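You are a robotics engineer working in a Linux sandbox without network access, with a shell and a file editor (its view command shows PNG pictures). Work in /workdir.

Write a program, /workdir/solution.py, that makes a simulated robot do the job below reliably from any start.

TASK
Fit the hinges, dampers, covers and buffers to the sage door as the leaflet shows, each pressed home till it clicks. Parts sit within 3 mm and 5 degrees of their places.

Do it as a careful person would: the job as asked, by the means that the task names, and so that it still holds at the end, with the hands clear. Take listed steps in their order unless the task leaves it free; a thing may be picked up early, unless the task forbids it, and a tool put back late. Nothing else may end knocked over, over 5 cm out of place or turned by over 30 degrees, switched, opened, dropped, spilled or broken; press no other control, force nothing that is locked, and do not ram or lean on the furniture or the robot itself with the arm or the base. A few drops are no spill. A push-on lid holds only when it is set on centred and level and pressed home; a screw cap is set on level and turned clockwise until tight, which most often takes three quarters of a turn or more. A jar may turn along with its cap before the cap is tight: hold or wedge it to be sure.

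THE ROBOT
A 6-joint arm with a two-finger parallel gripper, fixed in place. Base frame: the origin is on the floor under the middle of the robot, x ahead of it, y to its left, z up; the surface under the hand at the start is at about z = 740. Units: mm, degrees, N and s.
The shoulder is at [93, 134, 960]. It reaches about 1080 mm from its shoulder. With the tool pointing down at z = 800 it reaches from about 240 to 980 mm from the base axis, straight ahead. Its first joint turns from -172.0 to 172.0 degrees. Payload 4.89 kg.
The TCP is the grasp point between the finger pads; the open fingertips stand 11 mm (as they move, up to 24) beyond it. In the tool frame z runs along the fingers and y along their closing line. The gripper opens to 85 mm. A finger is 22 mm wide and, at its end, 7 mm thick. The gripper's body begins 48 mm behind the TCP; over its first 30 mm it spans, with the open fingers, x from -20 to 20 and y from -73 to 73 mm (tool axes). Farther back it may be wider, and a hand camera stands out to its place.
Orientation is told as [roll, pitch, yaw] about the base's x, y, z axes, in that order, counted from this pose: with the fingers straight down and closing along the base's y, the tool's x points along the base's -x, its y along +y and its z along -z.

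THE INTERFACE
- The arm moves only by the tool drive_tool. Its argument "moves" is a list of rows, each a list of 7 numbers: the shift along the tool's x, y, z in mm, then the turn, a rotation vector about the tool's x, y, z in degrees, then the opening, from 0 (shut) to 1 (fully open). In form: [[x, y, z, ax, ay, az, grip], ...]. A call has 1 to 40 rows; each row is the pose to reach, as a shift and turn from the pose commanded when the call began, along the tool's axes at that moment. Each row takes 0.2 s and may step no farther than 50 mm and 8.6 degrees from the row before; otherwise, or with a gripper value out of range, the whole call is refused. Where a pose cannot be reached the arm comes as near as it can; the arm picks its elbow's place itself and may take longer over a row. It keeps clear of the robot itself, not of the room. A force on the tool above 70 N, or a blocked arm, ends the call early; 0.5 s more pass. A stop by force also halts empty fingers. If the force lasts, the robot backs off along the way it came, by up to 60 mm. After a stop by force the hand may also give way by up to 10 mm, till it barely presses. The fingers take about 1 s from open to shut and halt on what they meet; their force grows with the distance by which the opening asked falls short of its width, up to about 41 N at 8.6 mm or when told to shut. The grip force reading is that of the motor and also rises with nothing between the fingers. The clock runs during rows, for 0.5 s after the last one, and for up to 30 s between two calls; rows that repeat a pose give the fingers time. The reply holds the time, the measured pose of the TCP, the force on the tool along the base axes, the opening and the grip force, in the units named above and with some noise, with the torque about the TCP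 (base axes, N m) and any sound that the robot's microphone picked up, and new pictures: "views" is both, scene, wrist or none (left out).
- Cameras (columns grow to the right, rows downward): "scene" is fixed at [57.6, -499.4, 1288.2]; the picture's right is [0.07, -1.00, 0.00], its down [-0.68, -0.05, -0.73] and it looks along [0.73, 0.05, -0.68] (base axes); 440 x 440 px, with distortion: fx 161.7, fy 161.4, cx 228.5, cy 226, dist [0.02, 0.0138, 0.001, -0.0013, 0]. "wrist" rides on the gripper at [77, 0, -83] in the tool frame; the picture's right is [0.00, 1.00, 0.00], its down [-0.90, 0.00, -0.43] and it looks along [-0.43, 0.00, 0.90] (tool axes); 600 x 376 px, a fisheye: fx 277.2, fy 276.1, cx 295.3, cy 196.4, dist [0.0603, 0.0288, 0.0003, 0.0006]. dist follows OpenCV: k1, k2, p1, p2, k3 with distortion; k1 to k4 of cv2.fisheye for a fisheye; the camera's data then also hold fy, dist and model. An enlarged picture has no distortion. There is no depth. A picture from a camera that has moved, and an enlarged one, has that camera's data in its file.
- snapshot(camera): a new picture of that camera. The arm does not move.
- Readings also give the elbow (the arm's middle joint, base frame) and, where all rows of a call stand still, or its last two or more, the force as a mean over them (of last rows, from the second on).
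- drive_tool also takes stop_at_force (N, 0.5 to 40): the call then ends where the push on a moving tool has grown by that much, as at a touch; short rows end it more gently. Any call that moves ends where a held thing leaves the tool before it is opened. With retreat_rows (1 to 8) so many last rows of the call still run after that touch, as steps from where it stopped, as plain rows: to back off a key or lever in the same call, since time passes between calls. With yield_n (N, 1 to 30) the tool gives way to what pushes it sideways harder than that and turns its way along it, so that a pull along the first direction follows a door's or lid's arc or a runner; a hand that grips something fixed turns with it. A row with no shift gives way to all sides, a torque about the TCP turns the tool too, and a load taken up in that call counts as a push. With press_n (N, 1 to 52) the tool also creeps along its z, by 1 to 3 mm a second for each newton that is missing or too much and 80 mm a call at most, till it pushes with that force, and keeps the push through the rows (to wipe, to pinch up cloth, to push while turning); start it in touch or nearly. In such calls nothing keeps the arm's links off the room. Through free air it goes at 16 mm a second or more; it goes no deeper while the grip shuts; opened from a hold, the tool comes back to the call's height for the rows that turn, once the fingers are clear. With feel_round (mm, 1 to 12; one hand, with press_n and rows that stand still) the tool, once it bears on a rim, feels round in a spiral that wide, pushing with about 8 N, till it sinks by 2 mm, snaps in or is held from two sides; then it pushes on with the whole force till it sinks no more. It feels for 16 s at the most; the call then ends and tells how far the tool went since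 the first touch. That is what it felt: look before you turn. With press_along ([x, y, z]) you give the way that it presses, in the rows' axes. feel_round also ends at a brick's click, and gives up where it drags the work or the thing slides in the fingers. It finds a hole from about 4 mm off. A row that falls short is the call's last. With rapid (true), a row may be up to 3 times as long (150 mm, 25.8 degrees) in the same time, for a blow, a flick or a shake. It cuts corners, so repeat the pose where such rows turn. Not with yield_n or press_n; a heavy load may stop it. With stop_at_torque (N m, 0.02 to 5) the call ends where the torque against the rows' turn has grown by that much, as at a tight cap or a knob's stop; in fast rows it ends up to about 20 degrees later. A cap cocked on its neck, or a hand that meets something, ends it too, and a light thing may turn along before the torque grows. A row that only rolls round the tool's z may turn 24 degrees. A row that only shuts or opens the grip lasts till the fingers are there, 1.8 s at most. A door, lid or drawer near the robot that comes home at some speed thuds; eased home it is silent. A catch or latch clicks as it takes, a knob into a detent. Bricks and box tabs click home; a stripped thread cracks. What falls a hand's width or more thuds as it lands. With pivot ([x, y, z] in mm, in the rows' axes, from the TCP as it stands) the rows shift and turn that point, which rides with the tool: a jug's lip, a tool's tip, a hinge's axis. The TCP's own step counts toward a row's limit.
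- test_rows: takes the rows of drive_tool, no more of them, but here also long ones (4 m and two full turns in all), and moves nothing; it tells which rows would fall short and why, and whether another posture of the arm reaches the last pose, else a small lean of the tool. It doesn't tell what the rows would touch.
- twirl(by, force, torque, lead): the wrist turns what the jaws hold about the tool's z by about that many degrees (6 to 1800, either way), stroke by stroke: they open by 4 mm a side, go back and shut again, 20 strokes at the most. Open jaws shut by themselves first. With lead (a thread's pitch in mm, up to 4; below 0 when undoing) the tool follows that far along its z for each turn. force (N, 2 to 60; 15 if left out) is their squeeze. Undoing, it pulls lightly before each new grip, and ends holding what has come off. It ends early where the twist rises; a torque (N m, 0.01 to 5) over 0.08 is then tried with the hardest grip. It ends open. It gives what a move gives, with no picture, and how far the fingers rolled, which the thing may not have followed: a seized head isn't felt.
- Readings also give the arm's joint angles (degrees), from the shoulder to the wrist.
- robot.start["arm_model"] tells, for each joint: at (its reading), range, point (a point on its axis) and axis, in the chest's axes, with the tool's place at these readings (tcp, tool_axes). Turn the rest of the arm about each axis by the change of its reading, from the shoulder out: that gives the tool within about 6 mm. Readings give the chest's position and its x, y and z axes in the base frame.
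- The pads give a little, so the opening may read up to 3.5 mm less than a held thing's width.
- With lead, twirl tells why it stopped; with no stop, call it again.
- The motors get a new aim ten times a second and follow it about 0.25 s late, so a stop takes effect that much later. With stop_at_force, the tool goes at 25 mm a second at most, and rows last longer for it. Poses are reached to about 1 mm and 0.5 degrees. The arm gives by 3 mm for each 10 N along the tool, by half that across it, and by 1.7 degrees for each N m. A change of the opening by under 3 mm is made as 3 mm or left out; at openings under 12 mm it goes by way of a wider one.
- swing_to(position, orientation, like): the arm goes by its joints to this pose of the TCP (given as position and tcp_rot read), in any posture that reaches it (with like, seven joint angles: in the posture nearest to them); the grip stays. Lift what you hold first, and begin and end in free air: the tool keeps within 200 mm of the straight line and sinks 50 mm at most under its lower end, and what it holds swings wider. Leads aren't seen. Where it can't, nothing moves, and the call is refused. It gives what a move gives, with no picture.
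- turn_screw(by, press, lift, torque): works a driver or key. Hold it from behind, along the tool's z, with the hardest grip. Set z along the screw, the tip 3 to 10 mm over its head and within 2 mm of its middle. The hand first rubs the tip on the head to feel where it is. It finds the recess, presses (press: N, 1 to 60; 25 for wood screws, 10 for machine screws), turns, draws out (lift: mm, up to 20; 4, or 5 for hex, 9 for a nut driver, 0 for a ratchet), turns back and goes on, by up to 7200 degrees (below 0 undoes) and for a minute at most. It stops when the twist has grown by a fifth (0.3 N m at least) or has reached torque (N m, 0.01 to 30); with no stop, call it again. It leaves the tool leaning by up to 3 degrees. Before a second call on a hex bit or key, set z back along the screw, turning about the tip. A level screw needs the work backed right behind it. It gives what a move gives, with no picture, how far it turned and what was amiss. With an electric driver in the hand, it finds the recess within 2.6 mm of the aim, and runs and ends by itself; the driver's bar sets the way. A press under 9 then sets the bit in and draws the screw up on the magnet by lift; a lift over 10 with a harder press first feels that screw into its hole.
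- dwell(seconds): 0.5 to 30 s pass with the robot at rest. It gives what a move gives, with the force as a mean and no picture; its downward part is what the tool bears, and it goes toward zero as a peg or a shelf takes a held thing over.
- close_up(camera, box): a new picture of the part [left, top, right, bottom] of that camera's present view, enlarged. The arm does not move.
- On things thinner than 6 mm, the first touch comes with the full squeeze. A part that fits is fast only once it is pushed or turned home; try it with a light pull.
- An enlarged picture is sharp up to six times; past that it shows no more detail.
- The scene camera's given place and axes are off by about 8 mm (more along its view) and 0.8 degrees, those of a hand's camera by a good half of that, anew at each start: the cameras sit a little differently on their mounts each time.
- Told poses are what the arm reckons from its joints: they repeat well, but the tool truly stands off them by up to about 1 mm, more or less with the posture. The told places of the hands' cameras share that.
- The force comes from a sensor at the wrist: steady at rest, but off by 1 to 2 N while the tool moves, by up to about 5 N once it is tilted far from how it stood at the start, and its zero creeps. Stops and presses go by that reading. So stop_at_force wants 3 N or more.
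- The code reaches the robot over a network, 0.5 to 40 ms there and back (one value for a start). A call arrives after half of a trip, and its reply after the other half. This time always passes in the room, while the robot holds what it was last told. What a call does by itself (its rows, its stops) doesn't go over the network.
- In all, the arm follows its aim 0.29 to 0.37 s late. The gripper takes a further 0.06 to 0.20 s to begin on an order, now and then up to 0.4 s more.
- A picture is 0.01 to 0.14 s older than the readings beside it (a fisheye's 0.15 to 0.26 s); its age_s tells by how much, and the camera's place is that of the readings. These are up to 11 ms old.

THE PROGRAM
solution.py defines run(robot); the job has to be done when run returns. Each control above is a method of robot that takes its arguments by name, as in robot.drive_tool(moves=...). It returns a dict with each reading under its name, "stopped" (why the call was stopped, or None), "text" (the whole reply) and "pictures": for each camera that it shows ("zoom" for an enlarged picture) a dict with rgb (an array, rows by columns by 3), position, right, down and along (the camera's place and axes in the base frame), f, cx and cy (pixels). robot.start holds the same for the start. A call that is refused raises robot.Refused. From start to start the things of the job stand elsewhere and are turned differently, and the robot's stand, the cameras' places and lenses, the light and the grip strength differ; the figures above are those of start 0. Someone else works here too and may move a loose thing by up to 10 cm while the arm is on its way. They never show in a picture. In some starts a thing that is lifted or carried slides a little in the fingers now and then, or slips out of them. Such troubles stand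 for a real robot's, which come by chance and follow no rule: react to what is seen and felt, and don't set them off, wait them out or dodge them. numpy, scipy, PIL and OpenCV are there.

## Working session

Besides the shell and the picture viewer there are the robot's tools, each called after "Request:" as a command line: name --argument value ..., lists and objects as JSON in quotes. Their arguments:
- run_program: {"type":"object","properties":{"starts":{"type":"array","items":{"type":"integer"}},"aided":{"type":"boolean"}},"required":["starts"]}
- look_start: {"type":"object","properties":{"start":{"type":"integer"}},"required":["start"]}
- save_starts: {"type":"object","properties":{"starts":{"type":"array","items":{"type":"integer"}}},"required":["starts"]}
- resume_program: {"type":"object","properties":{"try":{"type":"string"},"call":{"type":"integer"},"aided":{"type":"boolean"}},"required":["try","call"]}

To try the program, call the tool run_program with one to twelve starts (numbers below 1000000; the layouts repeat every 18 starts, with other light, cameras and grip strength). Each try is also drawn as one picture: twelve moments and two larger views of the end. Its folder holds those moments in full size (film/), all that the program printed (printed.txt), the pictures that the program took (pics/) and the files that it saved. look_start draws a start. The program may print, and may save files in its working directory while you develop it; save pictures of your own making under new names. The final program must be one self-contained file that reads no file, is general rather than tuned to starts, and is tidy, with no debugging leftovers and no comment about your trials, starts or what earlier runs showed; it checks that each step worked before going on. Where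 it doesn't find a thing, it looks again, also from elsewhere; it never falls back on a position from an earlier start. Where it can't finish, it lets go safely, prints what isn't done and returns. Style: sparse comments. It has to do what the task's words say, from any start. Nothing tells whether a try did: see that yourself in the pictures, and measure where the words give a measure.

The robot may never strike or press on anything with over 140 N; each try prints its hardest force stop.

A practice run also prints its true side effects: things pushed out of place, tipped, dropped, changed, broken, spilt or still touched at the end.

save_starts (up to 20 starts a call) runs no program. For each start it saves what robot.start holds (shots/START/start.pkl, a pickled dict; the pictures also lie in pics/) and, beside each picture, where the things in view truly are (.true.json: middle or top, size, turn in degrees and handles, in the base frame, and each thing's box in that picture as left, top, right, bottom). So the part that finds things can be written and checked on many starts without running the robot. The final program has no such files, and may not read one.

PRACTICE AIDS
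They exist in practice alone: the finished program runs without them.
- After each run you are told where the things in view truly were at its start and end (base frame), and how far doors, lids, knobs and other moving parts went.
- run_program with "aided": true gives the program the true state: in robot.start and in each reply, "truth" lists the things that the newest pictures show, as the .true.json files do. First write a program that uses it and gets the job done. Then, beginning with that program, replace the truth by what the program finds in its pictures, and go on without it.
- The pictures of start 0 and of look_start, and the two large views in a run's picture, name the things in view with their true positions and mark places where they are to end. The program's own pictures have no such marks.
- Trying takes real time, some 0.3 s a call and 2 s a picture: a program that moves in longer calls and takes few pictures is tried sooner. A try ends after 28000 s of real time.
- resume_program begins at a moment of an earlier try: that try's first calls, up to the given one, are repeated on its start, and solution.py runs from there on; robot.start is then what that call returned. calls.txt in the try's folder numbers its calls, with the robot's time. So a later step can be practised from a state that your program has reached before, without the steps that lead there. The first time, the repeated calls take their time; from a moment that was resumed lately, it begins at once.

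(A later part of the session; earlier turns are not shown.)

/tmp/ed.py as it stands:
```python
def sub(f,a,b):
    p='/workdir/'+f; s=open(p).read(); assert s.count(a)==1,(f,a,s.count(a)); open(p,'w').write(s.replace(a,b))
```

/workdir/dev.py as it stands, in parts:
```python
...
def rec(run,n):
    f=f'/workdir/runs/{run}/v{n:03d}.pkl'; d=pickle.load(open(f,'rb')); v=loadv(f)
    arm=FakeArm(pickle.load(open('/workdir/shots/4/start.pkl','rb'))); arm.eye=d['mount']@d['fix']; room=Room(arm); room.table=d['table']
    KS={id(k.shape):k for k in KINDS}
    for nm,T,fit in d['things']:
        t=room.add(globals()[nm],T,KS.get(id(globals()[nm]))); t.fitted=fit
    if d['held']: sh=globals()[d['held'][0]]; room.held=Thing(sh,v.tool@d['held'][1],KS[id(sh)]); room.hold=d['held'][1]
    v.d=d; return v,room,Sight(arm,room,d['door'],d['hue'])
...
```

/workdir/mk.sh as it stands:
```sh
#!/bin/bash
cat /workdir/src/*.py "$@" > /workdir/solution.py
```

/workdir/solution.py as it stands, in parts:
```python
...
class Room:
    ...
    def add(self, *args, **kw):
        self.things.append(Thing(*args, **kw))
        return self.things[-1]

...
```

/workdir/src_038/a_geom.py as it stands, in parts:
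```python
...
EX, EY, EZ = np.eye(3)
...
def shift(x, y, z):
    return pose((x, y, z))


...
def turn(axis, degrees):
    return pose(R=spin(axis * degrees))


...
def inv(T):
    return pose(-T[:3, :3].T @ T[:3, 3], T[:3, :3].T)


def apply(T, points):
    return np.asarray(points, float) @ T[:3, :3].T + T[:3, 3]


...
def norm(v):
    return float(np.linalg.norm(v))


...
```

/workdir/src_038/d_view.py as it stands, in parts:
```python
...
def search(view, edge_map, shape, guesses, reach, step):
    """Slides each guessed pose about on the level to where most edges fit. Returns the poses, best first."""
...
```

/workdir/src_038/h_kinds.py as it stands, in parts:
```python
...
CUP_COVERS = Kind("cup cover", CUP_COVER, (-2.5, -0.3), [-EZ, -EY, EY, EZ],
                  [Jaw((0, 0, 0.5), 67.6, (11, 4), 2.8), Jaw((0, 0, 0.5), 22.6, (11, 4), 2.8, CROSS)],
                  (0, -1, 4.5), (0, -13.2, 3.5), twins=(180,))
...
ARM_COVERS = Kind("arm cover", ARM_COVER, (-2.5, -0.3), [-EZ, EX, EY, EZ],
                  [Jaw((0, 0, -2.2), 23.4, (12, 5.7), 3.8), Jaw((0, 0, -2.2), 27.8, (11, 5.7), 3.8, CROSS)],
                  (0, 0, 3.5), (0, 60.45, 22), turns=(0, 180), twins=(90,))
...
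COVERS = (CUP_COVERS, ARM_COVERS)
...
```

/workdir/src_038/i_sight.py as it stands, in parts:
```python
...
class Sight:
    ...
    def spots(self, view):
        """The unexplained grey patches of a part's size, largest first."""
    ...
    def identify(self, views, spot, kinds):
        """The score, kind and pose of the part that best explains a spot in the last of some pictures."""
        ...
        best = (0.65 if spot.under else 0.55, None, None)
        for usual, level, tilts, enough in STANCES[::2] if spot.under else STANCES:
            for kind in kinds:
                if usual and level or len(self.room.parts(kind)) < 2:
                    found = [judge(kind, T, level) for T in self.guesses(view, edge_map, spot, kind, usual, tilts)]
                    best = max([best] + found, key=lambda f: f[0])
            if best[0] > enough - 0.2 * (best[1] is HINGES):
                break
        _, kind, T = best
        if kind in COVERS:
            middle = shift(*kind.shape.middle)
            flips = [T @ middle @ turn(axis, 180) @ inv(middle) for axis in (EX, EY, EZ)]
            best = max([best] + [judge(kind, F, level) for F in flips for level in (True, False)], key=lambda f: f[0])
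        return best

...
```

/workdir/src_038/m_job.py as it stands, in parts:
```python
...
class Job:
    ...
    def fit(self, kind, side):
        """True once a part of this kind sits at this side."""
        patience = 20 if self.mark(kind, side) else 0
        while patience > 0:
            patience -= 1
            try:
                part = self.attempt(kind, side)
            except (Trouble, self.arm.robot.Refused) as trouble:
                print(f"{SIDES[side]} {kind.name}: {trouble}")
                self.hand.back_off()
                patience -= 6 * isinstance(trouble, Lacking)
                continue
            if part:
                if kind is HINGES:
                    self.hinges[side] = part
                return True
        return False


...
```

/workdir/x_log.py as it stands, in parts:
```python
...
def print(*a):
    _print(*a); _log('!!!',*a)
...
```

```bash
cd /workdir && export OMP_NUM_THREADS=1 && cat /tmp/ed.py && cat > /tmp/e1.py <<'E'
exec(open('/tmp/ed.py').read())
sub('i_sight','''        _, kind, T = best
        if kind in COVERS:
            middle = shift(*kind.shape.middle)
            flips = [T @ middle @ turn(axis, 180) @ inv(middle) for axis in (EX, EY, EZ)]
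''','''        # a black cover has much the same outline whichever way it is turned over
        for _ in range(2 if best[1] in COVERS else 0):
            _, kind, T = best
            middle = shift(*kind.shape.middle)
            flips = [T @ middle @ turn(axis, 180) @ inv(middle) for axis in (EX, EY, EZ)]
''')
sub('m_job','patience = 20 if','patience = 30 if')
sub('m_job','patience -= 6 *','patience -= 9 *')
E
grep -h "identify.*cover" runs/03[3-8]*/log.txt | wc -l;  grep "identify.*cover" runs/03[3-8]*/log.txt | grep -v -- "-1\.  *\]))\|-1\.\]))" | cut -c1-220 | head -70
```

```text
def sub(f,a,b):
    p='/workdir/'+f; s=open(p).read(); assert s.count(a)==1,(f,a,s.count(a)); open(p,'w').write(s.replace(a,b))
271
runs/033_start222/log.txt:[  97.4 c47 v21]   identify [159.7  81.5 -38. ] 189 19 -1.34 -> ('arm cover', array([165.6,  75. , -35.3]), array([0.01, 0.42, 0.91])) 6.9s
runs/033_start223/log.txt:[ 231.7 c141 v43]   identify [-112.9   17.7    2. ] 1536 36 -0.98 -> ('cup cover', array([-108.6,   19.2,    1.5]), array([ 0.09,  0.05, -0.99])) 2.9s
runs/033_start224/log.txt:[  40.1 c33 v14]   identify [134.4 -96.6 -38. ] 136 34 -1.18 -> ('cup cover', array([ 134.1, -103.7,  -35.7]), array([ 0.  ,  0.87, -0.5 ])) 8.9s
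runs/033_start227/log.txt:[ 276.4 c179 v44]   identify [102.6  -0.7   2. ] 1759 39 -1.12 -> ('cup cover', array([92. , -0.5,  0.7]), array([ 0.03, -0.21, -0.98])) 2.0s
runs/034_start242/log.txt:[  39.3 c33 v14]   identify [130.  -95.3 -38. ] 170 37 -1.21 -> ('cup cover', array([ 134.3, -103. ,  -36.5]), array([-0.01,  0.88, -0.47])) 8.4s
runs/035_start300/log.txt:[ 223.6 c145 v46]   identify [222.3 -94.6 -38. ] 1278 31 -0.66 -> ('cup cover', array([225.6, -95.3, -36.2]), array([ 0.15, -0.07, -0.99])) 5.9s
runs/035_start300/log.txt:[ 740.2 c402 v84]   identify [ -9.6 200.  -38. ] 553 17 -1.15 -> ('arm cover', array([ -9.9, 199.9, -40.3]), array([ 0., -0.,  1.])) 1.3s
runs/035_start300/log.txt:[ 771.2 c422 v89]   identify [258.3 -45.2 -38. ] 450 18 -0.83 -> ('arm cover', array([259.4, -46.2, -34.8]), array([ 1.,  0., -0.])) 1.2s
runs/035_start302/log.txt:[ 864.8 c406 v94]   identify [-237.8  114.5  -38. ] 549 17 -1.21 -> ('arm cover', array([-238.2,  114.7,  -40.2]), array([ 0., -0.,  1.])) 1.3s
runs/036_start304/log.txt:[ 349.1 c192 v53]   identify perch [110.1  74.9   8. ] 0 24 -0.5 -> (1.12, 'cup cover', array([105.2,  84.8,  11. ]), array([-0.01, -0.28, -0.96])) 1.7s
runs/036_start304/log.txt:[ 506.8 c292 v67]   identify perch [-111.   154.7   21. ] 0 24 -0.5 -> (0.94, 'arm cover', array([-113.4,  145.1,   23.3]), array([-0.36,  0.07, -0.93])) 4.4s
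runs/036_start305/log.txt:[ 648.2 c351 v77]   identify [209.7 208.  -38. ] 553 17 -1.16 -> (1.35, 'arm cover', array([209.2, 208.6, -40.2]), array([-0.,  0.,  1.])) 1.7s
runs/037_start403/log.txt:[ 149.5 c55 v25]   identify [469.5 -28.8 -38. ] 1310 31 -0.86 -> (1.06, 'cup cover', array([465.4, -25. , -43.9]), array([-0., -0.,  1.])) 12.6s
runs/037_start403/log.txt:[ 421.6 c204 v47]   identify [7.4 1.5 2. ] 1388 34 -0.82 -> (1.56, 'cup cover', array([ 1. ,  1.2, -2.2]), array([ 0., -0.,  1.])) 1.7s
runs/037_start403/log.txt:[ 447.2 c222 v52]   identify [  6.7 -47.    2. ] 1388 36 -0.93 -> (0.98, 'cup cover', array([  0.6, -46.9,  -2. ]), array([ 0., -0.,  1.])) 4.5s
runs/037_start403/log.txt:[ 492.3 c244 v56]   identify [-5.   4.2  2. ] 1444 34 -0.95 -> (1.53, 'cup cover', array([ 0.7,  5.8, -2.2]), array([-0.,  0.,  1.])) 1.6s
runs/037_start404/log.txt:[  38.2 c33 v14]   identify [131.7 -96.8 -38. ] 158 36 -1.2 -> (0.86, 'cup cover', array([ 134.4, -103.8,  -35.2]), array([-0.03,  0.86, -0.51])) 11.6s
runs/037_start409/log.txt:[ 249.9 c138 v44]   identify [263.8 138.1 -38. ] 1260 33 -0.83 -> (1.37, 'cup cover', array([261. , 142.1, -42.2]), array([0., 0., 1.])) 2.5s
runs/038_start415/log.txt:[  79.0 c49 v22]   identify [441.3 164.9 -38. ] 1335 33 -1.03 -> (0.98, 'cup cover', array([439.7, 169.6, -43.4]), array([ 0.  , -0.03,  1.  ])) 2.9s
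runs/038_start415/log.txt:[ 456.9 c226 v51]   identify perch [110.6  75.5   8. ] 0 24 -0.5 -> (1.44, 'cup cover', array([110.9,  70.8,   6.7]), array([ 0.  , -0.23,  0.97])) 3.2s
runs/038_start422/log.txt:[  44.2 c33 v14]   identify [130.5 -96.  -38. ] 171 37 -1.13 -> (0.77, 'cup cover', array([ 133.9, -103.7,  -35.5]), array([ 0.01,  0.87, -0.5 ])) 12.2s
```

```bash
cd /workdir && export OMP_NUM_THREADS=1 && sed -i "s/sub('i_sight'/sub('src\/i_sight.py'/; s/sub('m_job'/sub('src\/m_job.py'/" /tmp/e1.py && python3 /tmp/e1.py && cat > /tmp/q2.py <<'E'
exec(open('/workdir/dev.py').read())
import re,random
rows=[]
for f in sorted(glob.glob('/workdir/runs/03[3-8]*/log.txt')):
    for l in open(f):
        m=re.search(r"v(\d+)\]   identify \[([^\]]*)\].*'(cup cover|arm cover)', array\(\[([^\]]*)\]\), array\(\[([^\]]*)\]",l)
        if m: rows.append((f.split('/')[-2],int(m[1]),np.array(m[2].split(),float),m[3],np.array(m[4].split(','),float),np.array(m[5].split(','),float)))
odd=[r for r in rows if r[5][2]>-0.995]; even=[r for r in rows if r[5][2]<=-0.995]; random.seed(1); random.shuffle(even)
todo=(odd+even[:60])[int(sys.argv[1])::2]
for run,n,pt,name,mid,down in todo:
    try:
        v,room,S=rec(run,n); va=rec(run,n-1)[0]; D=inv(v.d['door'])
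    except Exception as e: print('skip',run,n,e); continue
    kind=CUP_COVERS if name=='cup cover' else ARM_COVERS
    best=None
    for vs in ([va,v],[v,va]):
        for sp in S.spots(vs[-1]):
            d=norm(apply(D,sp.point)-pt)
            if best is None or d<best[0]: best=(d,vs,sp)
    if best is None or best[0]>3: print('nospot',run,n); continue
    t0=time.time(); r=S.identify(best[1],best[2],[kind])
    if not r[1]: print(run,n,'NONE'); continue
    dn=-r[2][2,:3]
    print(run,n,name,round(r[0],2),apply(D@r[2],kind.shape.middle),dn,'was',down,'CHANGED' if dn@down<0.9 else '',f'{time.time()-t0:.1f}s',flush=True)
E
(timeout 550 python3 /tmp/q2.py 0 > /tmp/q2a.txt 2>&1 & timeout 550 python3 /tmp/q2.py 1 > /tmp/q2b.txt 2>&1; wait); cat /tmp/q2a.txt /tmp/q2b.txt | wc -l; cat /tmp/q2a.txt /tmp/q2b.txt | grep -v "\-1\.\] was" | sort
```

```text
78
033_start220 24 arm cover 1.09 [488.89  69.88 -41.48] [-0.    0.02 -1.  ] was [ 0.   -0.02 -1.  ]  2.7s
033_start222 21 arm cover 0.78 [165.62  74.97 -35.35] [-0.01 -0.42  0.91] was [0.01 0.42 0.91] CHANGED 5.1s
033_start223 43 cup cover 1.12 [-108.61   19.18    1.49] [ 0.09  0.05 -0.99] was [ 0.09  0.05 -0.99]  7.9s
033_start224 14 cup cover 0.89 [ 134.06 -103.72  -35.66] [ 0.    0.87 -0.5 ] was [ 0.    0.87 -0.5 ]  11.4s
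033_start224 22 arm cover 1.14 [444.47 -64.48 -41.26] [ 0.02 -0.01 -1.  ] was [-0.02  0.01 -1.  ]  1.9s
033_start227 37 cup cover 1.03 [-105.05    0.08    1.28] [ 0.09  0.03 -1.  ] was [ 0.09  0.03 -1.  ]  9.8s
033_start227 44 cup cover 1.05 [91.98 -0.53  0.74] [ 0.03 -0.21 -0.98] was [ 0.03 -0.21 -0.98]  7.9s
034_start242 14 cup cover 0.8 [ 134.34 -103.02  -36.52] [-0.01  0.88 -0.47] was [-0.01  0.88 -0.47]  9.7s
034_start242 24 arm cover 1.22 [ 338.66 -115.67  -40.51] [-0.02  0.02 -1.  ] was [ 0.02 -0.02 -1.  ]  1.6s
035_start300 46 cup cover 1.52 [225.62 -95.28 -36.21] [ 0.15 -0.07 -0.99] was [ 0.15 -0.07 -0.99]  10.6s
035_start300 84 arm cover 1.46 [ -9.94 199.87 -40.31] [ 0. -0.  1.] was [ 0. -0.  1.]  3.2s
035_start300 89 arm cover 1.47 [259.44 -46.23 -34.78] [ 1.  0. -0.] was [ 1.  0. -0.]  2.9s
035_start301 14 arm cover 1.23 [ 224.44 -161.51  -41.11] [ 0.01 -0.01 -1.  ] was [-0.01  0.01 -1.  ]  2.6s
035_start302 33 arm cover 1.35 [  16.63 -227.52  -41.19] [ 0.01  0.01 -1.  ] was [-0.01 -0.01 -1.  ]  2.4s
035_start302 94 arm cover 1.36 [-238.23  114.71  -40.19] [ 0. -0.  1.] was [ 0. -0.  1.]  3.3s
036_start305 77 arm cover 1.35 [209.18 208.56 -40.22] [-0.  0.  1.] was [-0.  0.  1.]  4.1s
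037_start402 26 arm cover 1.14 [ 399.49 -130.29  -41.11] [ 0.    0.01 -1.  ] was [-0.   -0.01 -1.  ]  2.2s
037_start403 47 cup cover 1.56 [ 1.    1.23 -2.23] [ 0. -0.  1.] was [ 0. -0.  1.]  3.3s
037_start403 52 cup cover 0.98 [  0.61 -46.89  -2.02] [ 0. -0.  1.] was [ 0. -0.  1.]  6.0s
037_start403 56 cup cover 1.53 [ 0.68  5.82 -2.17] [-0.  0.  1.] was [-0.  0.  1.]  2.8s
037_start404 14 cup cover 0.86 [ 134.42 -103.85  -35.17] [-0.03  0.86 -0.51] was [-0.03  0.86 -0.51]  8.9s
037_start404 25 arm cover 1.38 [ 338.79 -115.48  -41.73] [-0.    0.01 -1.  ] was [ 0.   -0.01 -1.  ]  1.7s
037_start409 24 arm cover 1.28 [ 398.77 -143.81  -41.44] [ 0.02 -0.01 -1.  ] was [-0.02  0.01 -1.  ]  2.7s
037_start409 44 cup cover 1.37 [260.97 142.05 -42.17] [0. 0. 1.] was [0. 0. 1.]  4.4s
038_start413 18 arm cover 1.14 [262.73 202.11 -41.09] [ 0.01  0.01 -1.  ] was [-0.01 -0.01 -1.  ]  3.0s
038_start415 22 cup cover 1.26 [439.3  170.12 -43.44] [ 0.    0.03 -1.  ] was [ 0.   -0.03  1.  ] CHANGED 3.4s
038_start422 14 cup cover 0.77 [ 133.95 -103.69  -35.45] [ 0.01  0.87 -0.5 ] was [ 0.01  0.87 -0.5 ]  8.9s
```

```bash
cd /workdir && grep -h "CHANGED\|NONE\|nospot\|skip" /tmp/q2a.txt /tmp/q2b.txt; grep -n "arm cover" runs/033_start222/log.txt | head; cp -r src src_039 && ./mk.sh && awk 'length>120' solution.py; grep -c "dev logging" solution.py; python3 -m pyflakes solution.py 2>&1 | head; python3 - <<'E'
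import ast,re
s=open('/workdir/solution.py').read(); t=ast.parse(s)
names=set()
for n in ast.walk(t):
    if isinstance(n,(ast.FunctionDef,ast.ClassDef)): names.add(n.name)
for n in t.body:
    if isinstance(n,ast.Assign):
        for x in ast.walk(n.targets[0]):
            if isinstance(x,ast.Name): names.add(x.id)
    if isinstance(n,(ast.Import,ast.ImportFrom)):
        for a in n.names: names.add((a.asname or a.name).split('.')[0])
print([n for n in names if len(re.findall(r'\b'+n+r'\b',s))<2])
print([l for l in s.splitlines() if re.search(r'\bopen\(|pickle|truth|imwrite|np\.save',l)])
E
```

```text
033_start222 21 arm cover 0.78 [165.62  74.97 -35.35] [-0.01 -0.42  0.91] was [0.01 0.42 0.91] CHANGED 5.1s
037_start403 25 cup cover 1.07 [465.32 -24.57 -43.84] [-0.  0. -1.] was [-0. -0.  1.] CHANGED 5.9s
038_start415 22 cup cover 1.26 [439.3  170.12 -43.44] [ 0.    0.03 -1.  ] was [ 0.   -0.03  1.  ] CHANGED 3.4s
17:[  97.4 c47 v21]   identify [361. 110. -38.] 610 18 -1.03 -> ('arm cover', array([360.1, 111.4, -40.3]), array([ 0., -0., -1.])) 17.3s
18:[  97.4 c47 v21]   identify [159.7  81.5 -38. ] 189 19 -1.34 -> ('arm cover', array([165.6,  75. , -35.3]), array([0.01, 0.42, 0.91])) 6.9s
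24:[ 142.2 c59 v27]   identify [ 399.3 -131.3  -38. ] 597 17 -0.82 -> ('arm cover', array([ 398.8, -131. ,  -40.3]), array([ 0., -0., -1.])) 1.4s
29:[ 163.4 c67 v31] stock {'hinge': 2, 'cup cover': 2, 'damper': 2, 'arm cover': 3, 'buffer': 2}
137:[ 414.8 c220 v50] ===== left arm cover
138:[ 414.8 c220 v50] pick fit arm cover [360.1 111.4 -40.3] cost 36 w 23.4 open 43 lean 0/0 [ 0.    0.   17.87]
153:[ 446.0 c239 v53] ===== right arm cover
154:[ 446.0 c239 v53] pick fit arm cover [ 398.8 -131.   -40.3] cost 36 w 23.4 open 43 lean 0/0 [ 0.    0.   17.87]
0
python3.13: No module named pyflakes
['run']
[]
```

```bash
cd /workdir && cat src/a_geom.py | head -30; grep -n "#" solution.py | cut -c1-160
```

```text
from collections import namedtuple
from functools import lru_cache
from itertools import product

import cv2
import numpy as np
from scipy.optimize import nnls
from scipy.spatial.transform import Rotation

EX, EY, EZ = np.eye(3)


# ---------------------------------------------------------------- frames

def pose(p=(0, 0, 0), R=None):
    T = np.eye(4)
    T[:3, 3] = p
    if R is not None:
        T[:3, :3] = R
    return T


def shift(x, y, z):
    return pose((x, y, z))


def spin(vector):
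    return cv2.Rodrigues(np.radians(np.asarray(vector, float)))[0]


13:# ---------------------------------------------------------------- frames
73:# ---------------------------------------------------------------- shapes
186:# ---------------------------------------------------------------- the things of the job
187:# The door's frame: its top face's middle, y toward the hinge edge. A part's frame is parallel to
188:# that once the part is fitted.
240:# ---------------------------------------------------------------- pictures
437:# ---------------------------------------------------------------- the arm
582:        # rows count from the commanded pose, round which the measured one scatters a little
623:# ---------------------------------------------------------------- getting about
638:        self.twins = kind.twins if kind else []  # turns that it may yet be mistaken by
663:        self.held, self.hold = None, None  # the part in the fingers, and its pose in the tool's frame
664:        self.leads = []  # where to look for parts that are lost from sight
794:# ---------------------------------------------------------------- the door
901:# ---------------------------------------------------------------- the kinds of parts
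965:# ---------------------------------------------------------------- finding things
967:# how far a pose may be off: on the level, in height, in tilt and in heading
971:# the ways a part may lie: the usual way up or not, level or not, how tilted, and the score that ends the search
974:# where a part can lie on a fitted hinge: how far along it, and at which heights
1011:        # a seam can pass for an outline, so of two that fit the one that covers more wins
1122:        # the sides of a black part take on the colour of the wood round them
1146:        # a black cover has much the same outline whichever way it is turned over
1171:# ---------------------------------------------------------------- choosing grips
1173:# grip is the tool's pose in the part's frame; goal is where the part is then taken, to "fit", "turn" or "free" it
1184:        self.failed = []  # poses of the tool at picks that came to nothing
1262:            # the depth from which each point of the face lies under the pads
1328:# ---------------------------------------------------------------- keeping stock
1478:# ---------------------------------------------------------------- handling parts
1480:# a part this high over its seat is ready to snap in; one above STUCK bears on a rim
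1558:        # the jaws centre and square the part, and leave it as it lay in their own plane
1616:        # parts are carried over the door, not over the gap behind it
1637:        # either it is where it was gripped, or it has slid down
1688:        # a hinge is held by its arm, and would tip under a push from there
1739:# ---------------------------------------------------------------- the job
```

Request:
run_program --starts '[500,501,502,503,504,505,506,507,508,509,510,511]' --aided false

```text
start 500: the program ran to its end; ended at 640 s after 326 calls; force stops 0; side effects: none; picture: runs/039_start500/film.png
truly, at the start (base frame, mm): press-in hinge middle [786.0, 567.0, 764.0], turned 94.0 degrees; press-in hinge middle [846.0, 387.0, 770.0], turned 77.0 degrees; cup cover middle [712.0, -215.0, 744.0], turned 18.0 degrees; cup cover middle [574.0, -161.0, 744.0], turned -17.0 degrees; hinge damper middle [590.0, -313.0, 750.0], turned 84.0 degrees; hinge damper middle [915.0, -154.0, 750.0], turned 58.0 degrees; arm cover middle [938.0, -206.0, 745.0], turned -177.0 degrees; arm cover middle [507.0, 83.0, 745.0], turned 64.0 degrees; door buffer middle [519.0, 479.0, 746.0], turned -19.0 degrees; door buffer middle [553.0, 218.0, 746.0], turned 97.0 degrees
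truly, at the end (base frame, mm): press-in hinge middle [852.0, 211.0, 793.0], turned -90.0 degrees; press-in hinge middle [852.0, -9.0, 793.0], turned -90.0 degrees; cup cover middle [811.0, -9.0, 790.0], turned -90.0 degrees; cup cover middle [811.0, 211.0, 790.0], turned -90.0 degrees; hinge damper middle [848.0, -9.0, 811.0], turned -90.0 degrees; hinge damper middle [848.0, 211.0, 811.0], turned -90.0 degrees; arm cover middle [884.0, -9.0, 806.0], turned 90.0 degrees; arm cover middle [884.0, 211.0, 806.0], turned -90.0 degrees; door buffer middle [651.0, -49.0, 787.0], turned -34.0 degrees; door buffer middle [651.0, 251.0, 787.0], turned 79.0 degrees; bored sage door middle [736.0, 101.0, 776.0], turned -90.0 degrees
left hinge: the hinge slipped out
left damper: stopped in row 7: the held thing left the tool; the commanded pose is now the measured one
all parts are fitted

start 501: the program ran to its end; ended at 754 s after 367 calls; force stops 0; side effects: none; picture: runs/039_start501/film.png
truly, at the start (base frame, mm): press-in hinge middle [677.0, 275.0, 762.0], turned 127.0 degrees; press-in hinge middle [567.0, 304.0, 753.0], turned -176.0 degrees; cup cover middle [807.0, -341.0, 744.0], turned -6.0 degrees; cup cover middle [478.0, -206.0, 744.0], turned 94.0 degrees; hinge damper middle [750.0, -271.0, 750.0], turned 174.0 degrees; hinge damper middle [843.0, -437.0, 750.0], turned 133.0 degrees; arm cover middle [625.0, -230.0, 745.0], turned 170.0 degrees; arm cover middle [775.0, -481.0, 745.0], turned -7.0 degrees; door buffer middle [541.0, -67.0, 746.0], turned -26.0 degrees; hinge rest middle [738.0, 366.0, 756.0], turned -91.0 degrees
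truly, at the end (base frame, mm): press-in hinge middle [851.0, -110.0, 793.0], turned -90.0 degrees; press-in hinge middle [852.0, 110.0, 793.0], turned -90.0 degrees; cup cover middle [811.0, 110.0, 790.0], turned -90.0 degrees; cup cover middle [810.0, -110.0, 790.0], turned -90.0 degrees; hinge damper middle [847.0, -110.0, 811.0], turned -90.0 degrees; hinge damper middle [848.0, 110.0, 811.0], turned -90.0 degrees; arm cover middle [883.0, -110.0, 806.0], turned 90.0 degrees; arm cover middle [884.0, 110.0, 806.0], turned 90.0 degrees; door buffer middle [651.0, 150.0, 787.0], turned -140.0 degrees; door buffer middle [650.0, -150.0, 787.0], turned 42.0 degrees; bored sage door middle [735.0, 0.0, 776.0], turned -90.0 degrees
left buffer: stopped in row 4: the held thing left the tool; the commanded pose is now the measured one
left buffer: stopped in row 27: the held thing left the tool; the commanded pose is now the measured one
all parts are fitted

start 502: the program ran to its end; ended at 516 s after 284 calls; force stops 0; side effects: none; picture: runs/039_start502/film.png
truly, at the start (base frame, mm): press-in hinge middle [601.0, 473.0, 753.0], turned -147.0 degrees; press-in hinge middle [866.0, 493.0, 753.0], turned -165.0 degrees; cup cover middle [628.0, -234.0, 744.0], turned 91.0 degrees; cup cover middle [961.0, -110.0, 744.0], turned -36.0 degrees; hinge damper middle [744.0, -200.0, 750.0], turned -173.0 degrees; hinge damper middle [741.0, -257.0, 750.0], turned -15.0 degrees; arm cover middle [865.0, -107.0, 745.0], turned 141.0 degrees; arm cover middle [665.0, -115.0, 745.0], turned 167.0 degrees; door buffer middle [670.0, 650.0, 746.0], turned -63.0 degrees; door buffer middle [560.0, 107.0, 746.0], turned -146.0 degrees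; bored sage door middle [735.0, 150.0, 776.0], turned -90.0 degrees
truly, at the end (base frame, mm): press-in hinge middle [850.0, 261.0, 793.0], turned -90.0 degrees; press-in hinge middle [851.0, 41.0, 793.0], turned -90.0 degrees; cup cover middle [810.0, 41.0, 790.0], turned -89.0 degrees; cup cover middle [809.0, 261.0, 790.0], turned -90.0 degrees; hinge damper middle [847.0, 41.0, 811.0], turned -90.0 degrees; hinge damper middle [846.0, 261.0, 811.0], turned -90.0 degrees; arm cover middle [883.0, 41.0, 806.0], turned 90.0 degrees; arm cover middle [882.0, 261.0, 806.0], turned -90.0 degrees; door buffer middle [649.0, 300.0, 787.0], turned 94.0 degrees; door buffer middle [651.0, 0.0, 787.0], turned -43.0 degrees; bored sage door middle [735.0, 150.0, 776.0], turned -90.0 degrees; hinge leaflet middle [1034.0, 191.0, 873.0], turned -101.0 degrees
all parts are fitted

start 503: the program ran to its end; ended at 494 s after 275 calls; force stops 0; side effects: none; picture: runs/039_start503/film.png
truly, at the start (base frame, mm): press-in hinge middle [782.0, 410.0, 768.0], turned 118.0 degrees; press-in hinge middle [559.0, 408.0, 753.0], turned -83.0 degrees; cup cover middle [791.0, -423.0, 744.0], turned -70.0 degrees; cup cover middle [537.0, -466.0, 744.0], turned -68.0 degrees; hinge damper middle [835.0, -349.0, 750.0], turned -157.0 degrees; hinge damper middle [703.0, -246.0, 750.0], turned 20.0 degrees; arm cover middle [887.0, -262.0, 745.0], turned 158.0 degrees; arm cover middle [615.0, -260.0, 745.0], turned -175.0 degrees; door buffer middle [636.0, 448.0, 746.0], turned 99.0 degrees
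truly, at the end (base frame, mm): press-in hinge middle [801.0, 109.0, 793.0], turned -90.0 degrees; press-in hinge middle [801.0, -111.0, 793.0], turned -90.0 degrees; cup cover middle [760.0, -111.0, 790.0], turned -90.0 degrees; cup cover middle [760.0, 110.0, 790.0], turned -90.0 degrees; hinge damper middle [797.0, 109.0, 811.0], turned -90.0 degrees; hinge damper middle [797.0, -111.0, 811.0], turned -90.0 degrees; arm cover middle [833.0, 109.0, 806.0], turned -90.0 degrees; arm cover middle [833.0, -111.0, 806.0], turned 90.0 degrees; door buffer middle [600.0, -150.0, 787.0], turned 150.0 degrees; door buffer middle [600.0, 150.0, 787.0], turned 54.0 degrees; bored sage door middle [685.0, 0.0, 776.0], turned -90.0 degrees
all parts are fitted

start 504: the program ran to its end; ended at 620 s after 319 calls; force stops 0; side effects: none; picture: runs/039_start504/film.png
truly, at the start (base frame, mm): press-in hinge middle [836.0, -239.0, 770.0], turned -173.0 degrees; press-in hinge middle [607.0, -245.0, 753.0], turned -128.0 degrees; cup cover middle [425.0, -800.0, 744.0], turned 3.0 degrees; cup cover middle [329.0, -900.0, 744.0], turned -58.0 degrees; hinge damper middle [416.0, -456.0, 750.0], turned 142.0 degrees; hinge damper middle [244.0, -741.0, 750.0], turned -126.0 degrees; arm cover middle [317.0, -409.0, 745.0], turned -160.0 degrees; arm cover middle [235.0, -640.0, 745.0], turned 102.0 degrees; door buffer middle [496.0, -373.0, 746.0], turned 26.0 degrees; door buffer middle [784.0, -405.0, 746.0], turned 91.0 degrees; bored sage door middle [555.0, -555.0, 776.0], turned -135.0 degrees; hinge rest middle [768.0, -241.0, 756.0], turned -132.0 degrees
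truly, at the end (base frame, mm): press-in hinge middle [559.0, -714.0, 793.0], turned -135.0 degrees; press-in hinge middle [715.0, -560.0, 793.0], turned -135.0 degrees; cup cover middle [686.0, -530.0, 790.0], turned -135.0 degrees; cup cover middle [530.0, -685.0, 790.0], turned -135.0 degrees; hinge damper middle [556.0, -712.0, 811.0], turned -136.0 degrees; hinge damper middle [712.0, -557.0, 811.0], turned -136.0 degrees; arm cover middle [581.0, -737.0, 806.0], turned -135.0 degrees; arm cover middle [738.0, -582.0, 806.0], turned -136.0 degrees; door buffer middle [389.0, -600.0, 787.0], turned -134.0 degrees; door buffer middle [602.0, -389.0, 787.0], turned 18.0 degrees; bored sage door middle [555.0, -555.0, 776.0], turned -135.0 degrees; hinge leaflet middle [695.0, -852.0, 873.0], turned -154.0 degrees
left hinge: the hinge isn't where it was
right hinge: the hinge slipped out
right hinge: the hinge slipped out
all parts are fitted

start 505: the program ran to its end; ended at 902 s after 448 calls; force stops 0; side effects: none; picture: runs/039_start505/film.png
truly, at the start (base frame, mm): press-in hinge middle [265.0, 871.0, 762.0], turned -27.0 degrees; press-in hinge middle [153.0, 603.0, 753.0], turned 20.0 degrees; cup cover middle [710.0, 358.0, 744.0], turned -52.0 degrees; cup cover middle [915.0, 293.0, 744.0], turned 34.0 degrees; hinge damper middle [594.0, 169.0, 750.0], turned -23.0 degrees; hinge damper middle [767.0, 253.0, 750.0], turned -44.0 degrees; arm cover middle [810.0, 395.0, 745.0], turned -99.0 degrees; arm cover middle [764.0, 189.0, 745.0], turned -42.0 degrees; door buffer middle [397.0, 703.0, 748.0], turned 127.0 degrees; door buffer middle [304.0, 460.0, 748.0], turned -134.0 degrees; bored sage door middle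 [484.0, 484.0, 776.0], turned -45.0 degrees
truly, at the end (base frame, mm): press-in hinge middle [645.0, 489.0, 793.0], turned -45.0 degrees; press-in hinge middle [489.0, 645.0, 793.0], turned -45.0 degrees; cup cover middle [616.0, 460.0, 790.0], turned -45.0 degrees; cup cover middle [460.0, 616.0, 790.0], turned -45.0 degrees; hinge damper middle [486.0, 642.0, 811.0], turned -45.0 degrees; hinge damper middle [642.0, 486.0, 811.0], turned -45.0 degrees; arm cover middle [667.0, 512.0, 806.0], turned -45.0 degrees; arm cover middle [512.0, 667.0, 806.0], turned -45.0 degrees; door buffer middle [531.0, 319.0, 787.0], turned 20.0 degrees; door buffer middle [319.0, 531.0, 787.0], turned 61.0 degrees; bored sage door middle [485.0, 485.0, 776.0], turned -45.0 degrees; hinge leaflet middle [697.0, 720.0, 873.0], turned -31.0 degrees
left hinge: the hinge slipped out
left damper: stopped in row 13: the held thing left the tool; the commanded pose is now the measured one
left arm cover: stopped in row 22: the held thing left the tool; the commanded pose is now the measured one
left buffer: stopped in row 4: the held thing left the tool; the commanded pose is now the measured one
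all parts are fitted

start 506: the program ran to its end; ended at 506 s after 276 calls; force stops 0; side effects: none; picture: runs/039_start506/film.png
truly, at the start (base frame, mm): press-in hinge middle [791.0, 554.0, 754.0], turned -100.0 degrees; press-in hinge middle [867.0, 425.0, 753.0], turned -28.0 degrees; cup cover middle [634.0, -303.0, 744.0], turned -152.0 degrees; cup cover middle [853.0, -315.0, 744.0], turned 23.0 degrees; hinge damper middle [540.0, -86.0, 750.0], turned -179.0 degrees; hinge damper middle [788.0, -167.0, 750.0], turned -38.0 degrees; arm cover middle [539.0, -161.0, 745.0], turned -125.0 degrees; arm cover middle [622.0, -210.0, 745.0], turned -6.0 degrees; door buffer middle [600.0, 397.0, 746.0], turned -59.0 degrees; door buffer middle [640.0, 462.0, 746.0], turned -139.0 degrees
truly, at the end (base frame, mm): press-in hinge middle [851.0, -10.0, 793.0], turned -90.0 degrees; press-in hinge middle [851.0, 210.0, 793.0], turned -90.0 degrees; cup cover middle [810.0, 210.0, 790.0], turned -90.0 degrees; cup cover middle [810.0, -10.0, 790.0], turned -90.0 degrees; hinge damper middle [847.0, 210.0, 811.0], turned -90.0 degrees; hinge damper middle [847.0, -10.0, 811.0], turned -90.0 degrees; arm cover middle [883.0, 210.0, 806.0], turned -90.0 degrees; arm cover middle [883.0, -10.0, 806.0], turned -90.0 degrees; door buffer middle [650.0, 250.0, 787.0], turned 65.0 degrees; door buffer middle [650.0, -50.0, 787.0], turned -47.0 degrees; bored sage door middle [735.0, 100.0, 776.0], turned -90.0 degrees; hinge leaflet middle [1006.0, 45.0, 873.0], turned -92.0 degrees
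all parts are fitted

start 507: the program ran to its end; ended at 499 s after 274 calls; force stops 0; side effects: none; picture: runs/039_start507/film.png
truly, at the start (base frame, mm): press-in hinge middle [831.0, 642.0, 770.0], turned -69.0 degrees; press-in hinge middle [748.0, 451.0, 755.0], turned 84.0 degrees; cup cover middle [835.0, -155.0, 744.0], turned -160.0 degrees; cup cover middle [730.0, -118.0, 744.0], turned -6.0 degrees; hinge damper middle [503.0, -274.0, 750.0], turned -81.0 degrees; hinge damper middle [638.0, -168.0, 750.0], turned 15.0 degrees; arm cover middle [643.0, -233.0, 745.0], turned -90.0 degrees; arm cover middle [733.0, -60.0, 745.0], turned -67.0 degrees; door buffer middle [437.0, 475.0, 746.0], turned -91.0 degrees; door buffer middle [606.0, 566.0, 746.0], turned 173.0 degrees
truly, at the end (base frame, mm): press-in hinge middle [800.0, 90.0, 793.0], turned -90.0 degrees; press-in hinge middle [801.0, 309.0, 793.0], turned -90.0 degrees; cup cover middle [759.0, 90.0, 790.0], turned -90.0 degrees; cup cover middle [760.0, 310.0, 790.0], turned -91.0 degrees; hinge damper middle [796.0, 90.0, 811.0], turned -90.0 degrees; hinge damper middle [797.0, 309.0, 811.0], turned -91.0 degrees; arm cover middle [833.0, 309.0, 806.0], turned -91.0 degrees; arm cover middle [832.0, 90.0, 806.0], turned 90.0 degrees; door buffer middle [599.0, 50.0, 787.0], turned -55.0 degrees; door buffer middle [600.0, 350.0, 787.0], turned 73.0 degrees; bored sage door middle [684.0, 200.0, 776.0], turned -90.0 degrees
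all parts are fitted

start 508: the program ran to its end; ended at 585 s after 306 calls; force stops 0; side effects: none; picture: runs/039_start508/film.png
truly, at the start (base frame, mm): press-in hinge middle [822.0, 578.0, 756.0], turned -177.0 degrees; press-in hinge middle [516.0, 499.0, 753.0], turned 54.0 degrees; cup cover middle [681.0, -190.0, 744.0], turned -73.0 degrees; cup cover middle [612.0, -325.0, 744.0], turned 1.0 degrees; hinge damper middle [427.0, 4.0, 750.0], turned 111.0 degrees; hinge damper middle [841.0, -161.0, 750.0], turned 41.0 degrees; arm cover middle [506.0, 75.0, 745.0], turned 3.0 degrees; arm cover middle [754.0, -339.0, 745.0], turned 144.0 degrees; door buffer middle [493.0, 356.0, 746.0], turned -169.0 degrees; bored sage door middle [685.0, 150.0, 776.0], turned -90.0 degrees
truly, at the end (base frame, mm): press-in hinge middle [802.0, 40.0, 793.0], turned -90.0 degrees; press-in hinge middle [801.0, 260.0, 793.0], turned -90.0 degrees; cup cover middle [761.0, 40.0, 790.0], turned -90.0 degrees; cup cover middle [760.0, 260.0, 790.0], turned -90.0 degrees; hinge damper middle [798.0, 40.0, 811.0], turned -90.0 degrees; hinge damper middle [797.0, 260.0, 811.0], turned -90.0 degrees; arm cover middle [834.0, 40.0, 806.0], turned -90.0 degrees; arm cover middle [833.0, 260.0, 806.0], turned -90.0 degrees; door buffer middle [601.0, 0.0, 787.0], turned -41.0 degrees; door buffer middle [600.0, 300.0, 787.0], turned 74.0 degrees; bored sage door middle [686.0, 150.0, 776.0], turned -90.0 degrees; hinge leaflet middle [985.0, 248.0, 873.0], turned -91.0 degrees
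all parts are fitted

start 509: the program ran to its end; ended at 564 s after 295 calls; force stops 0; side effects: none; picture: runs/039_start509/film.png
truly, at the start (base frame, mm): press-in hinge middle [893.0, 456.0, 770.0], turned 124.0 degrees; press-in hinge middle [615.0, 419.0, 753.0], turned 6.0 degrees; cup cover middle [505.0, 7.0, 744.0], turned 132.0 degrees; cup cover middle [566.0, -94.0, 744.0], turned -127.0 degrees; hinge damper middle [813.0, -170.0, 750.0], turned 0.0 degrees; hinge damper middle [815.0, -240.0, 750.0], turned 141.0 degrees; arm cover middle [721.0, -133.0, 745.0], turned 75.0 degrees; arm cover middle [669.0, -236.0, 745.0], turned 53.0 degrees; door buffer middle [708.0, 461.0, 746.0], turned -109.0 degrees; door buffer middle [743.0, 607.0, 746.0], turned 155.0 degrees
truly, at the end (base frame, mm): press-in hinge middle [901.0, -10.0, 793.0], turned -90.0 degrees; press-in hinge middle [901.0, 210.0, 793.0], turned -90.0 degrees; cup cover middle [860.0, -10.0, 790.0], turned -90.0 degrees; cup cover middle [860.0, 210.0, 790.0], turned -90.0 degrees; hinge damper middle [897.0, 210.0, 811.0], turned -90.0 degrees; hinge damper middle [897.0, -10.0, 811.0], turned -90.0 degrees; arm cover middle [933.0, -10.0, 806.0], turned 90.0 degrees; arm cover middle [933.0, 210.0, 806.0], turned 89.0 degrees; door buffer middle [700.0, -50.0, 787.0], turned -67.0 degrees; door buffer middle [700.0, 250.0, 787.0], turned 87.0 degrees; bored sage door middle [785.0, 100.0, 776.0], turned -90.0 degrees; hinge leaflet middle [1085.0, 3.0, 873.0], turned -80.0 degrees
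left damper: the damper isn't where it was
all parts are fitted

start 510: the program ran to its end; ended at 566 s after 291 calls; force stops 0; side effects: none; picture: runs/039_start510/film.png
truly, at the start (base frame, mm): press-in hinge middle [818.0, 446.0, 765.0], turned 114.0 degrees; press-in hinge middle [784.0, 600.0, 753.0], turned -79.0 degrees; cup cover middle [646.0, -176.0, 744.0], turned 139.0 degrees; cup cover middle [779.0, -183.0, 744.0], turned -134.0 degrees; hinge damper middle [516.0, 33.0, 750.0], turned 126.0 degrees; hinge damper middle [736.0, -253.0, 750.0], turned 112.0 degrees; arm cover middle [554.0, -299.0, 745.0], turned 58.0 degrees; arm cover middle [796.0, -260.0, 745.0], turned -160.0 degrees; door buffer middle [623.0, 357.0, 746.0], turned 105.0 degrees; door buffer middle [524.0, 218.0, 746.0], turned 164.0 degrees
truly, at the end (base frame, mm): press-in hinge middle [801.0, -10.0, 793.0], turned -90.0 degrees; press-in hinge middle [801.0, 210.0, 793.0], turned -90.0 degrees; cup cover middle [760.0, 210.0, 790.0], turned -90.0 degrees; cup cover middle [760.0, -10.0, 790.0], turned -91.0 degrees; hinge damper middle [797.0, -10.0, 811.0], turned -90.0 degrees; hinge damper middle [797.0, 210.0, 811.0], turned -91.0 degrees; arm cover middle [833.0, -10.0, 806.0], turned -91.0 degrees; arm cover middle [833.0, 210.0, 806.0], turned -90.0 degrees; door buffer middle [599.0, -49.0, 787.0], turned -46.0 degrees; door buffer middle [600.0, 251.0, 788.0], turned 46.0 degrees; bored sage door middle [685.0, 100.0, 776.0], turned -90.0 degrees
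all parts are fitted

start 511: the program ran to its end; ended at 563 s after 282 calls; force stops 0; side effects: none; picture: runs/039_start511/film.png
truly, at the start (base frame, mm): press-in hinge middle [714.0, 373.0, 759.0], turned 115.0 degrees; press-in hinge middle [802.0, 455.0, 765.0], turned 36.0 degrees; cup cover middle [659.0, -365.0, 744.0], turned -140.0 degrees; cup cover middle [372.0, -150.0, 744.0], turned -27.0 degrees; hinge damper middle [803.0, -172.0, 750.0], turned -1.0 degrees; hinge damper middle [513.0, -193.0, 750.0], turned -172.0 degrees; arm cover middle [731.0, -135.0, 745.0], turned -62.0 degrees; arm cover middle [587.0, -139.0, 745.0], turned 18.0 degrees; door buffer middle [505.0, 472.0, 746.0], turned 109.0 degrees; door buffer middle [523.0, 252.0, 746.0], turned 132.0 degrees; bored sage door middle [685.0, 100.0, 776.0], turned -90.0 degrees; hinge rest middle [766.0, 500.0, 756.0], turned -66.0 degrees
truly, at the end (base frame, mm): press-in hinge middle [801.0, -9.0, 793.0], turned -90.0 degrees; press-in hinge middle [801.0, 211.0, 793.0], turned -90.0 degrees; cup cover middle [760.0, 211.0, 790.0], turned -90.0 degrees; cup cover middle [760.0, -9.0, 790.0], turned -90.0 degrees; hinge damper middle [797.0, 211.0, 811.0], turned -90.0 degrees; hinge damper middle [797.0, -9.0, 811.0], turned -89.0 degrees; arm cover middle [833.0, -9.0, 806.0], turned 90.0 degrees; arm cover middle [833.0, 211.0, 806.0], turned -90.0 degrees; door buffer middle [600.0, -49.0, 787.0], turned -45.0 degrees; door buffer middle [600.0, 251.0, 787.0], turned 48.0 degrees; bored sage door middle [685.0, 101.0, 776.0], turned -90.0 degrees; hinge leaflet middle [962.0, 91.0, 873.0], turned -93.0 degrees
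all parts are fitted
```

View /workdir/runs/039_start510/film.png

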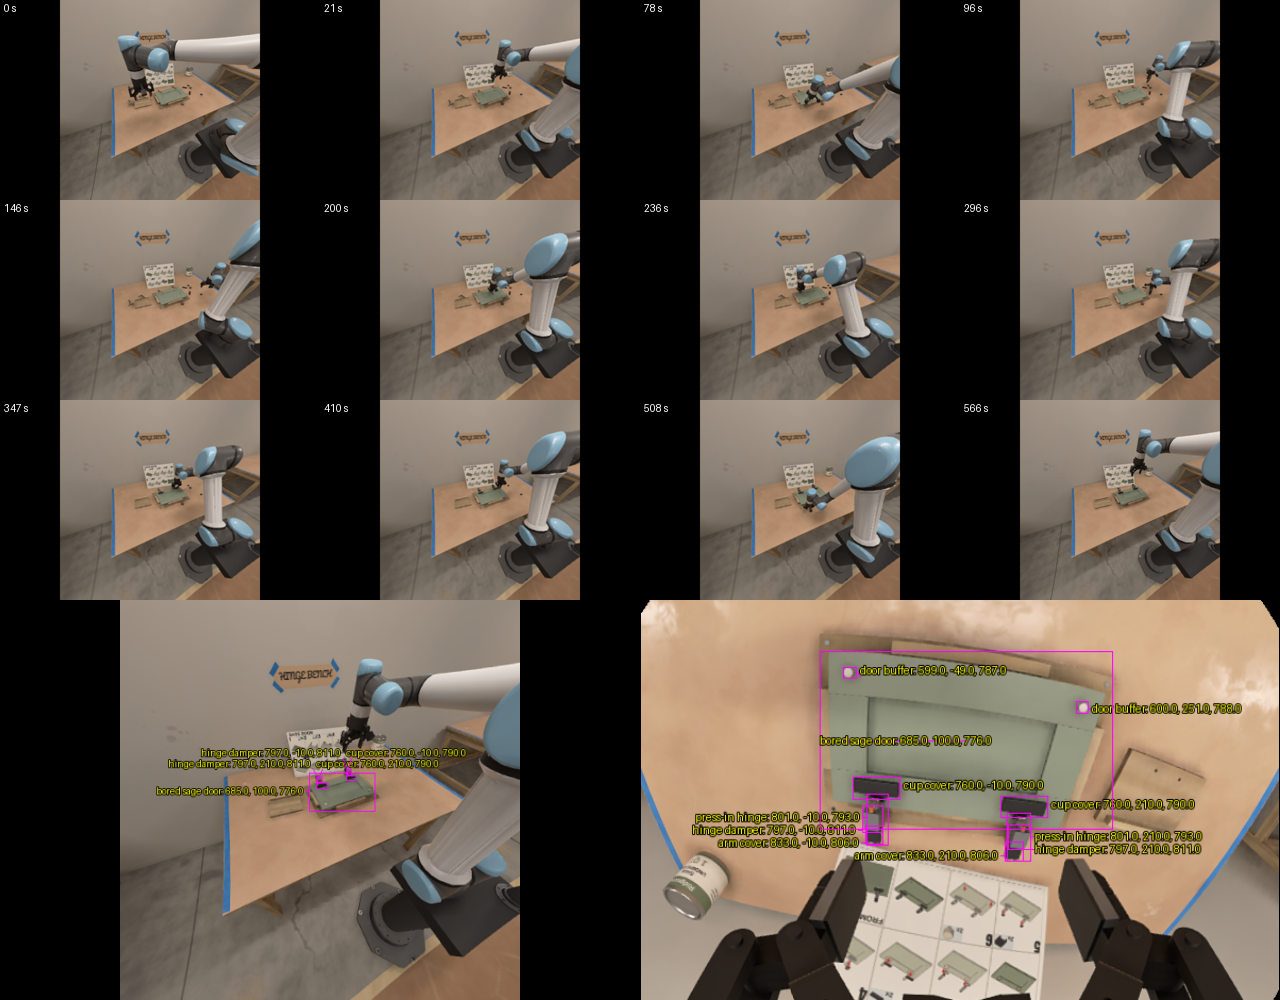

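View /workdir/runs/039_start505/film.png

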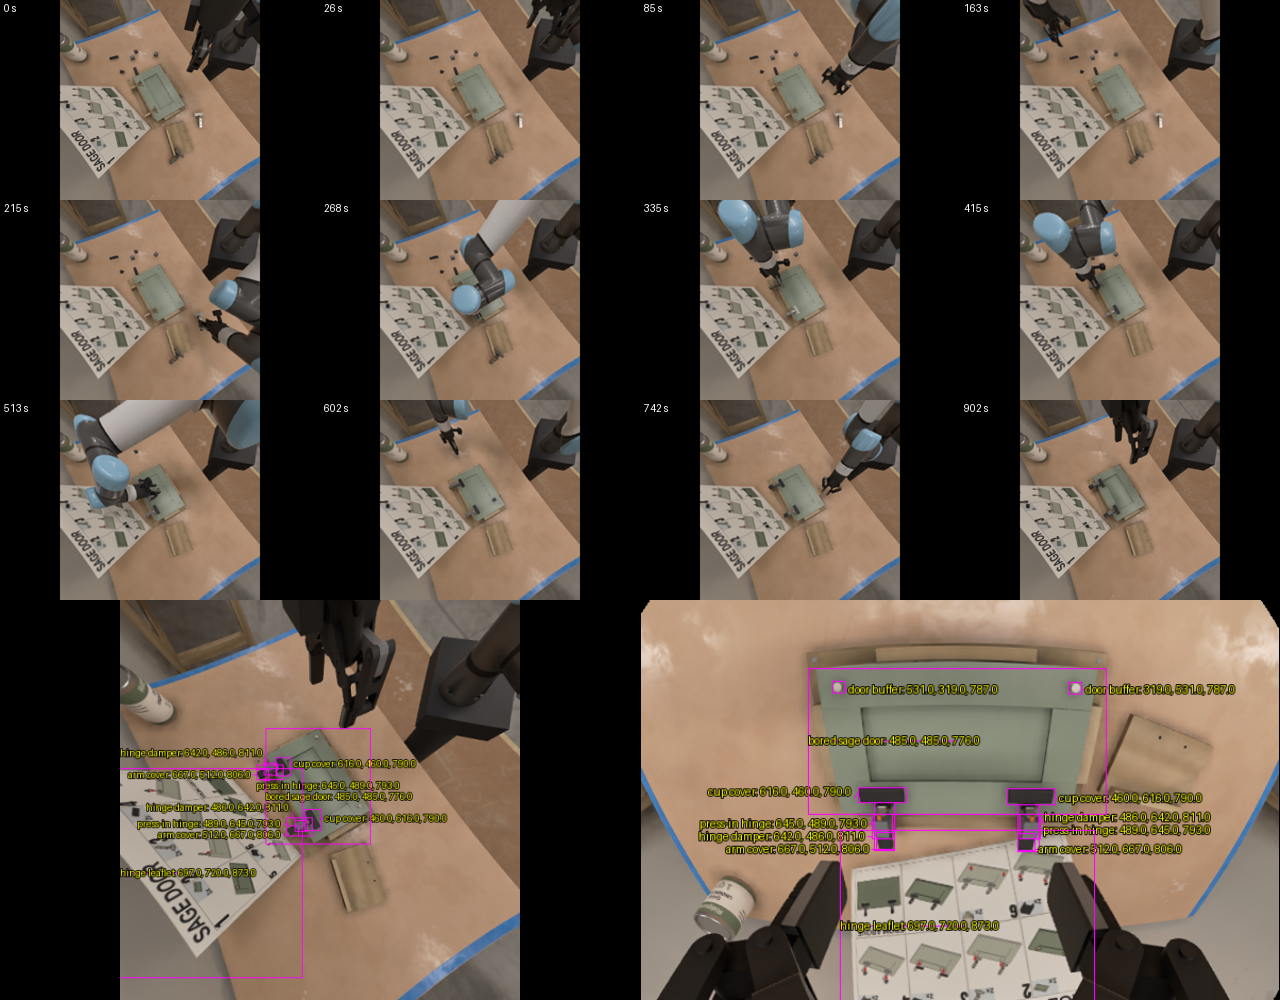

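```bash
cd /workdir; ls runs/039_start510 | head -20; tail -32 runs/039_start510/calls.txt | cut -c1-260
```

```text
calls.txt
film
film.png
pics
printed.txt
solution.py
260 510.4 s drive_tool
261 511.7 s drive_tool
262 516.8 s drive_tool
263 516.8 s close_up
264 518.2 s drive_tool
265 520.1 s drive_tool
266 522.2 s drive_tool
267 523.9 s drive_tool
268 525.5 s drive_tool
269 526.8 s drive_tool
270 528.2 s drive_tool
271 532.8 s drive_tool
272 532.8 s close_up
273 534.0 s drive_tool
274 536.2 s drive_tool
275 537.7 s drive_tool
276 539.5 s drive_tool
277 540.8 s drive_tool
278 546.8 s drive_tool
279 546.8 s close_up
280 548.3 s drive_tool
281 550.0 s drive_tool
282 551.4 s drive_tool
283 552.5 s drive_tool
284 554.4 s drive_tool
285 556.2 s drive_tool
286 557.5 s drive_tool
287 559.2 s drive_tool
288 560.8 s drive_tool
289 562.5 s drive_tool
290 563.8 s drive_tool
291 566.3 s drive_tool
```

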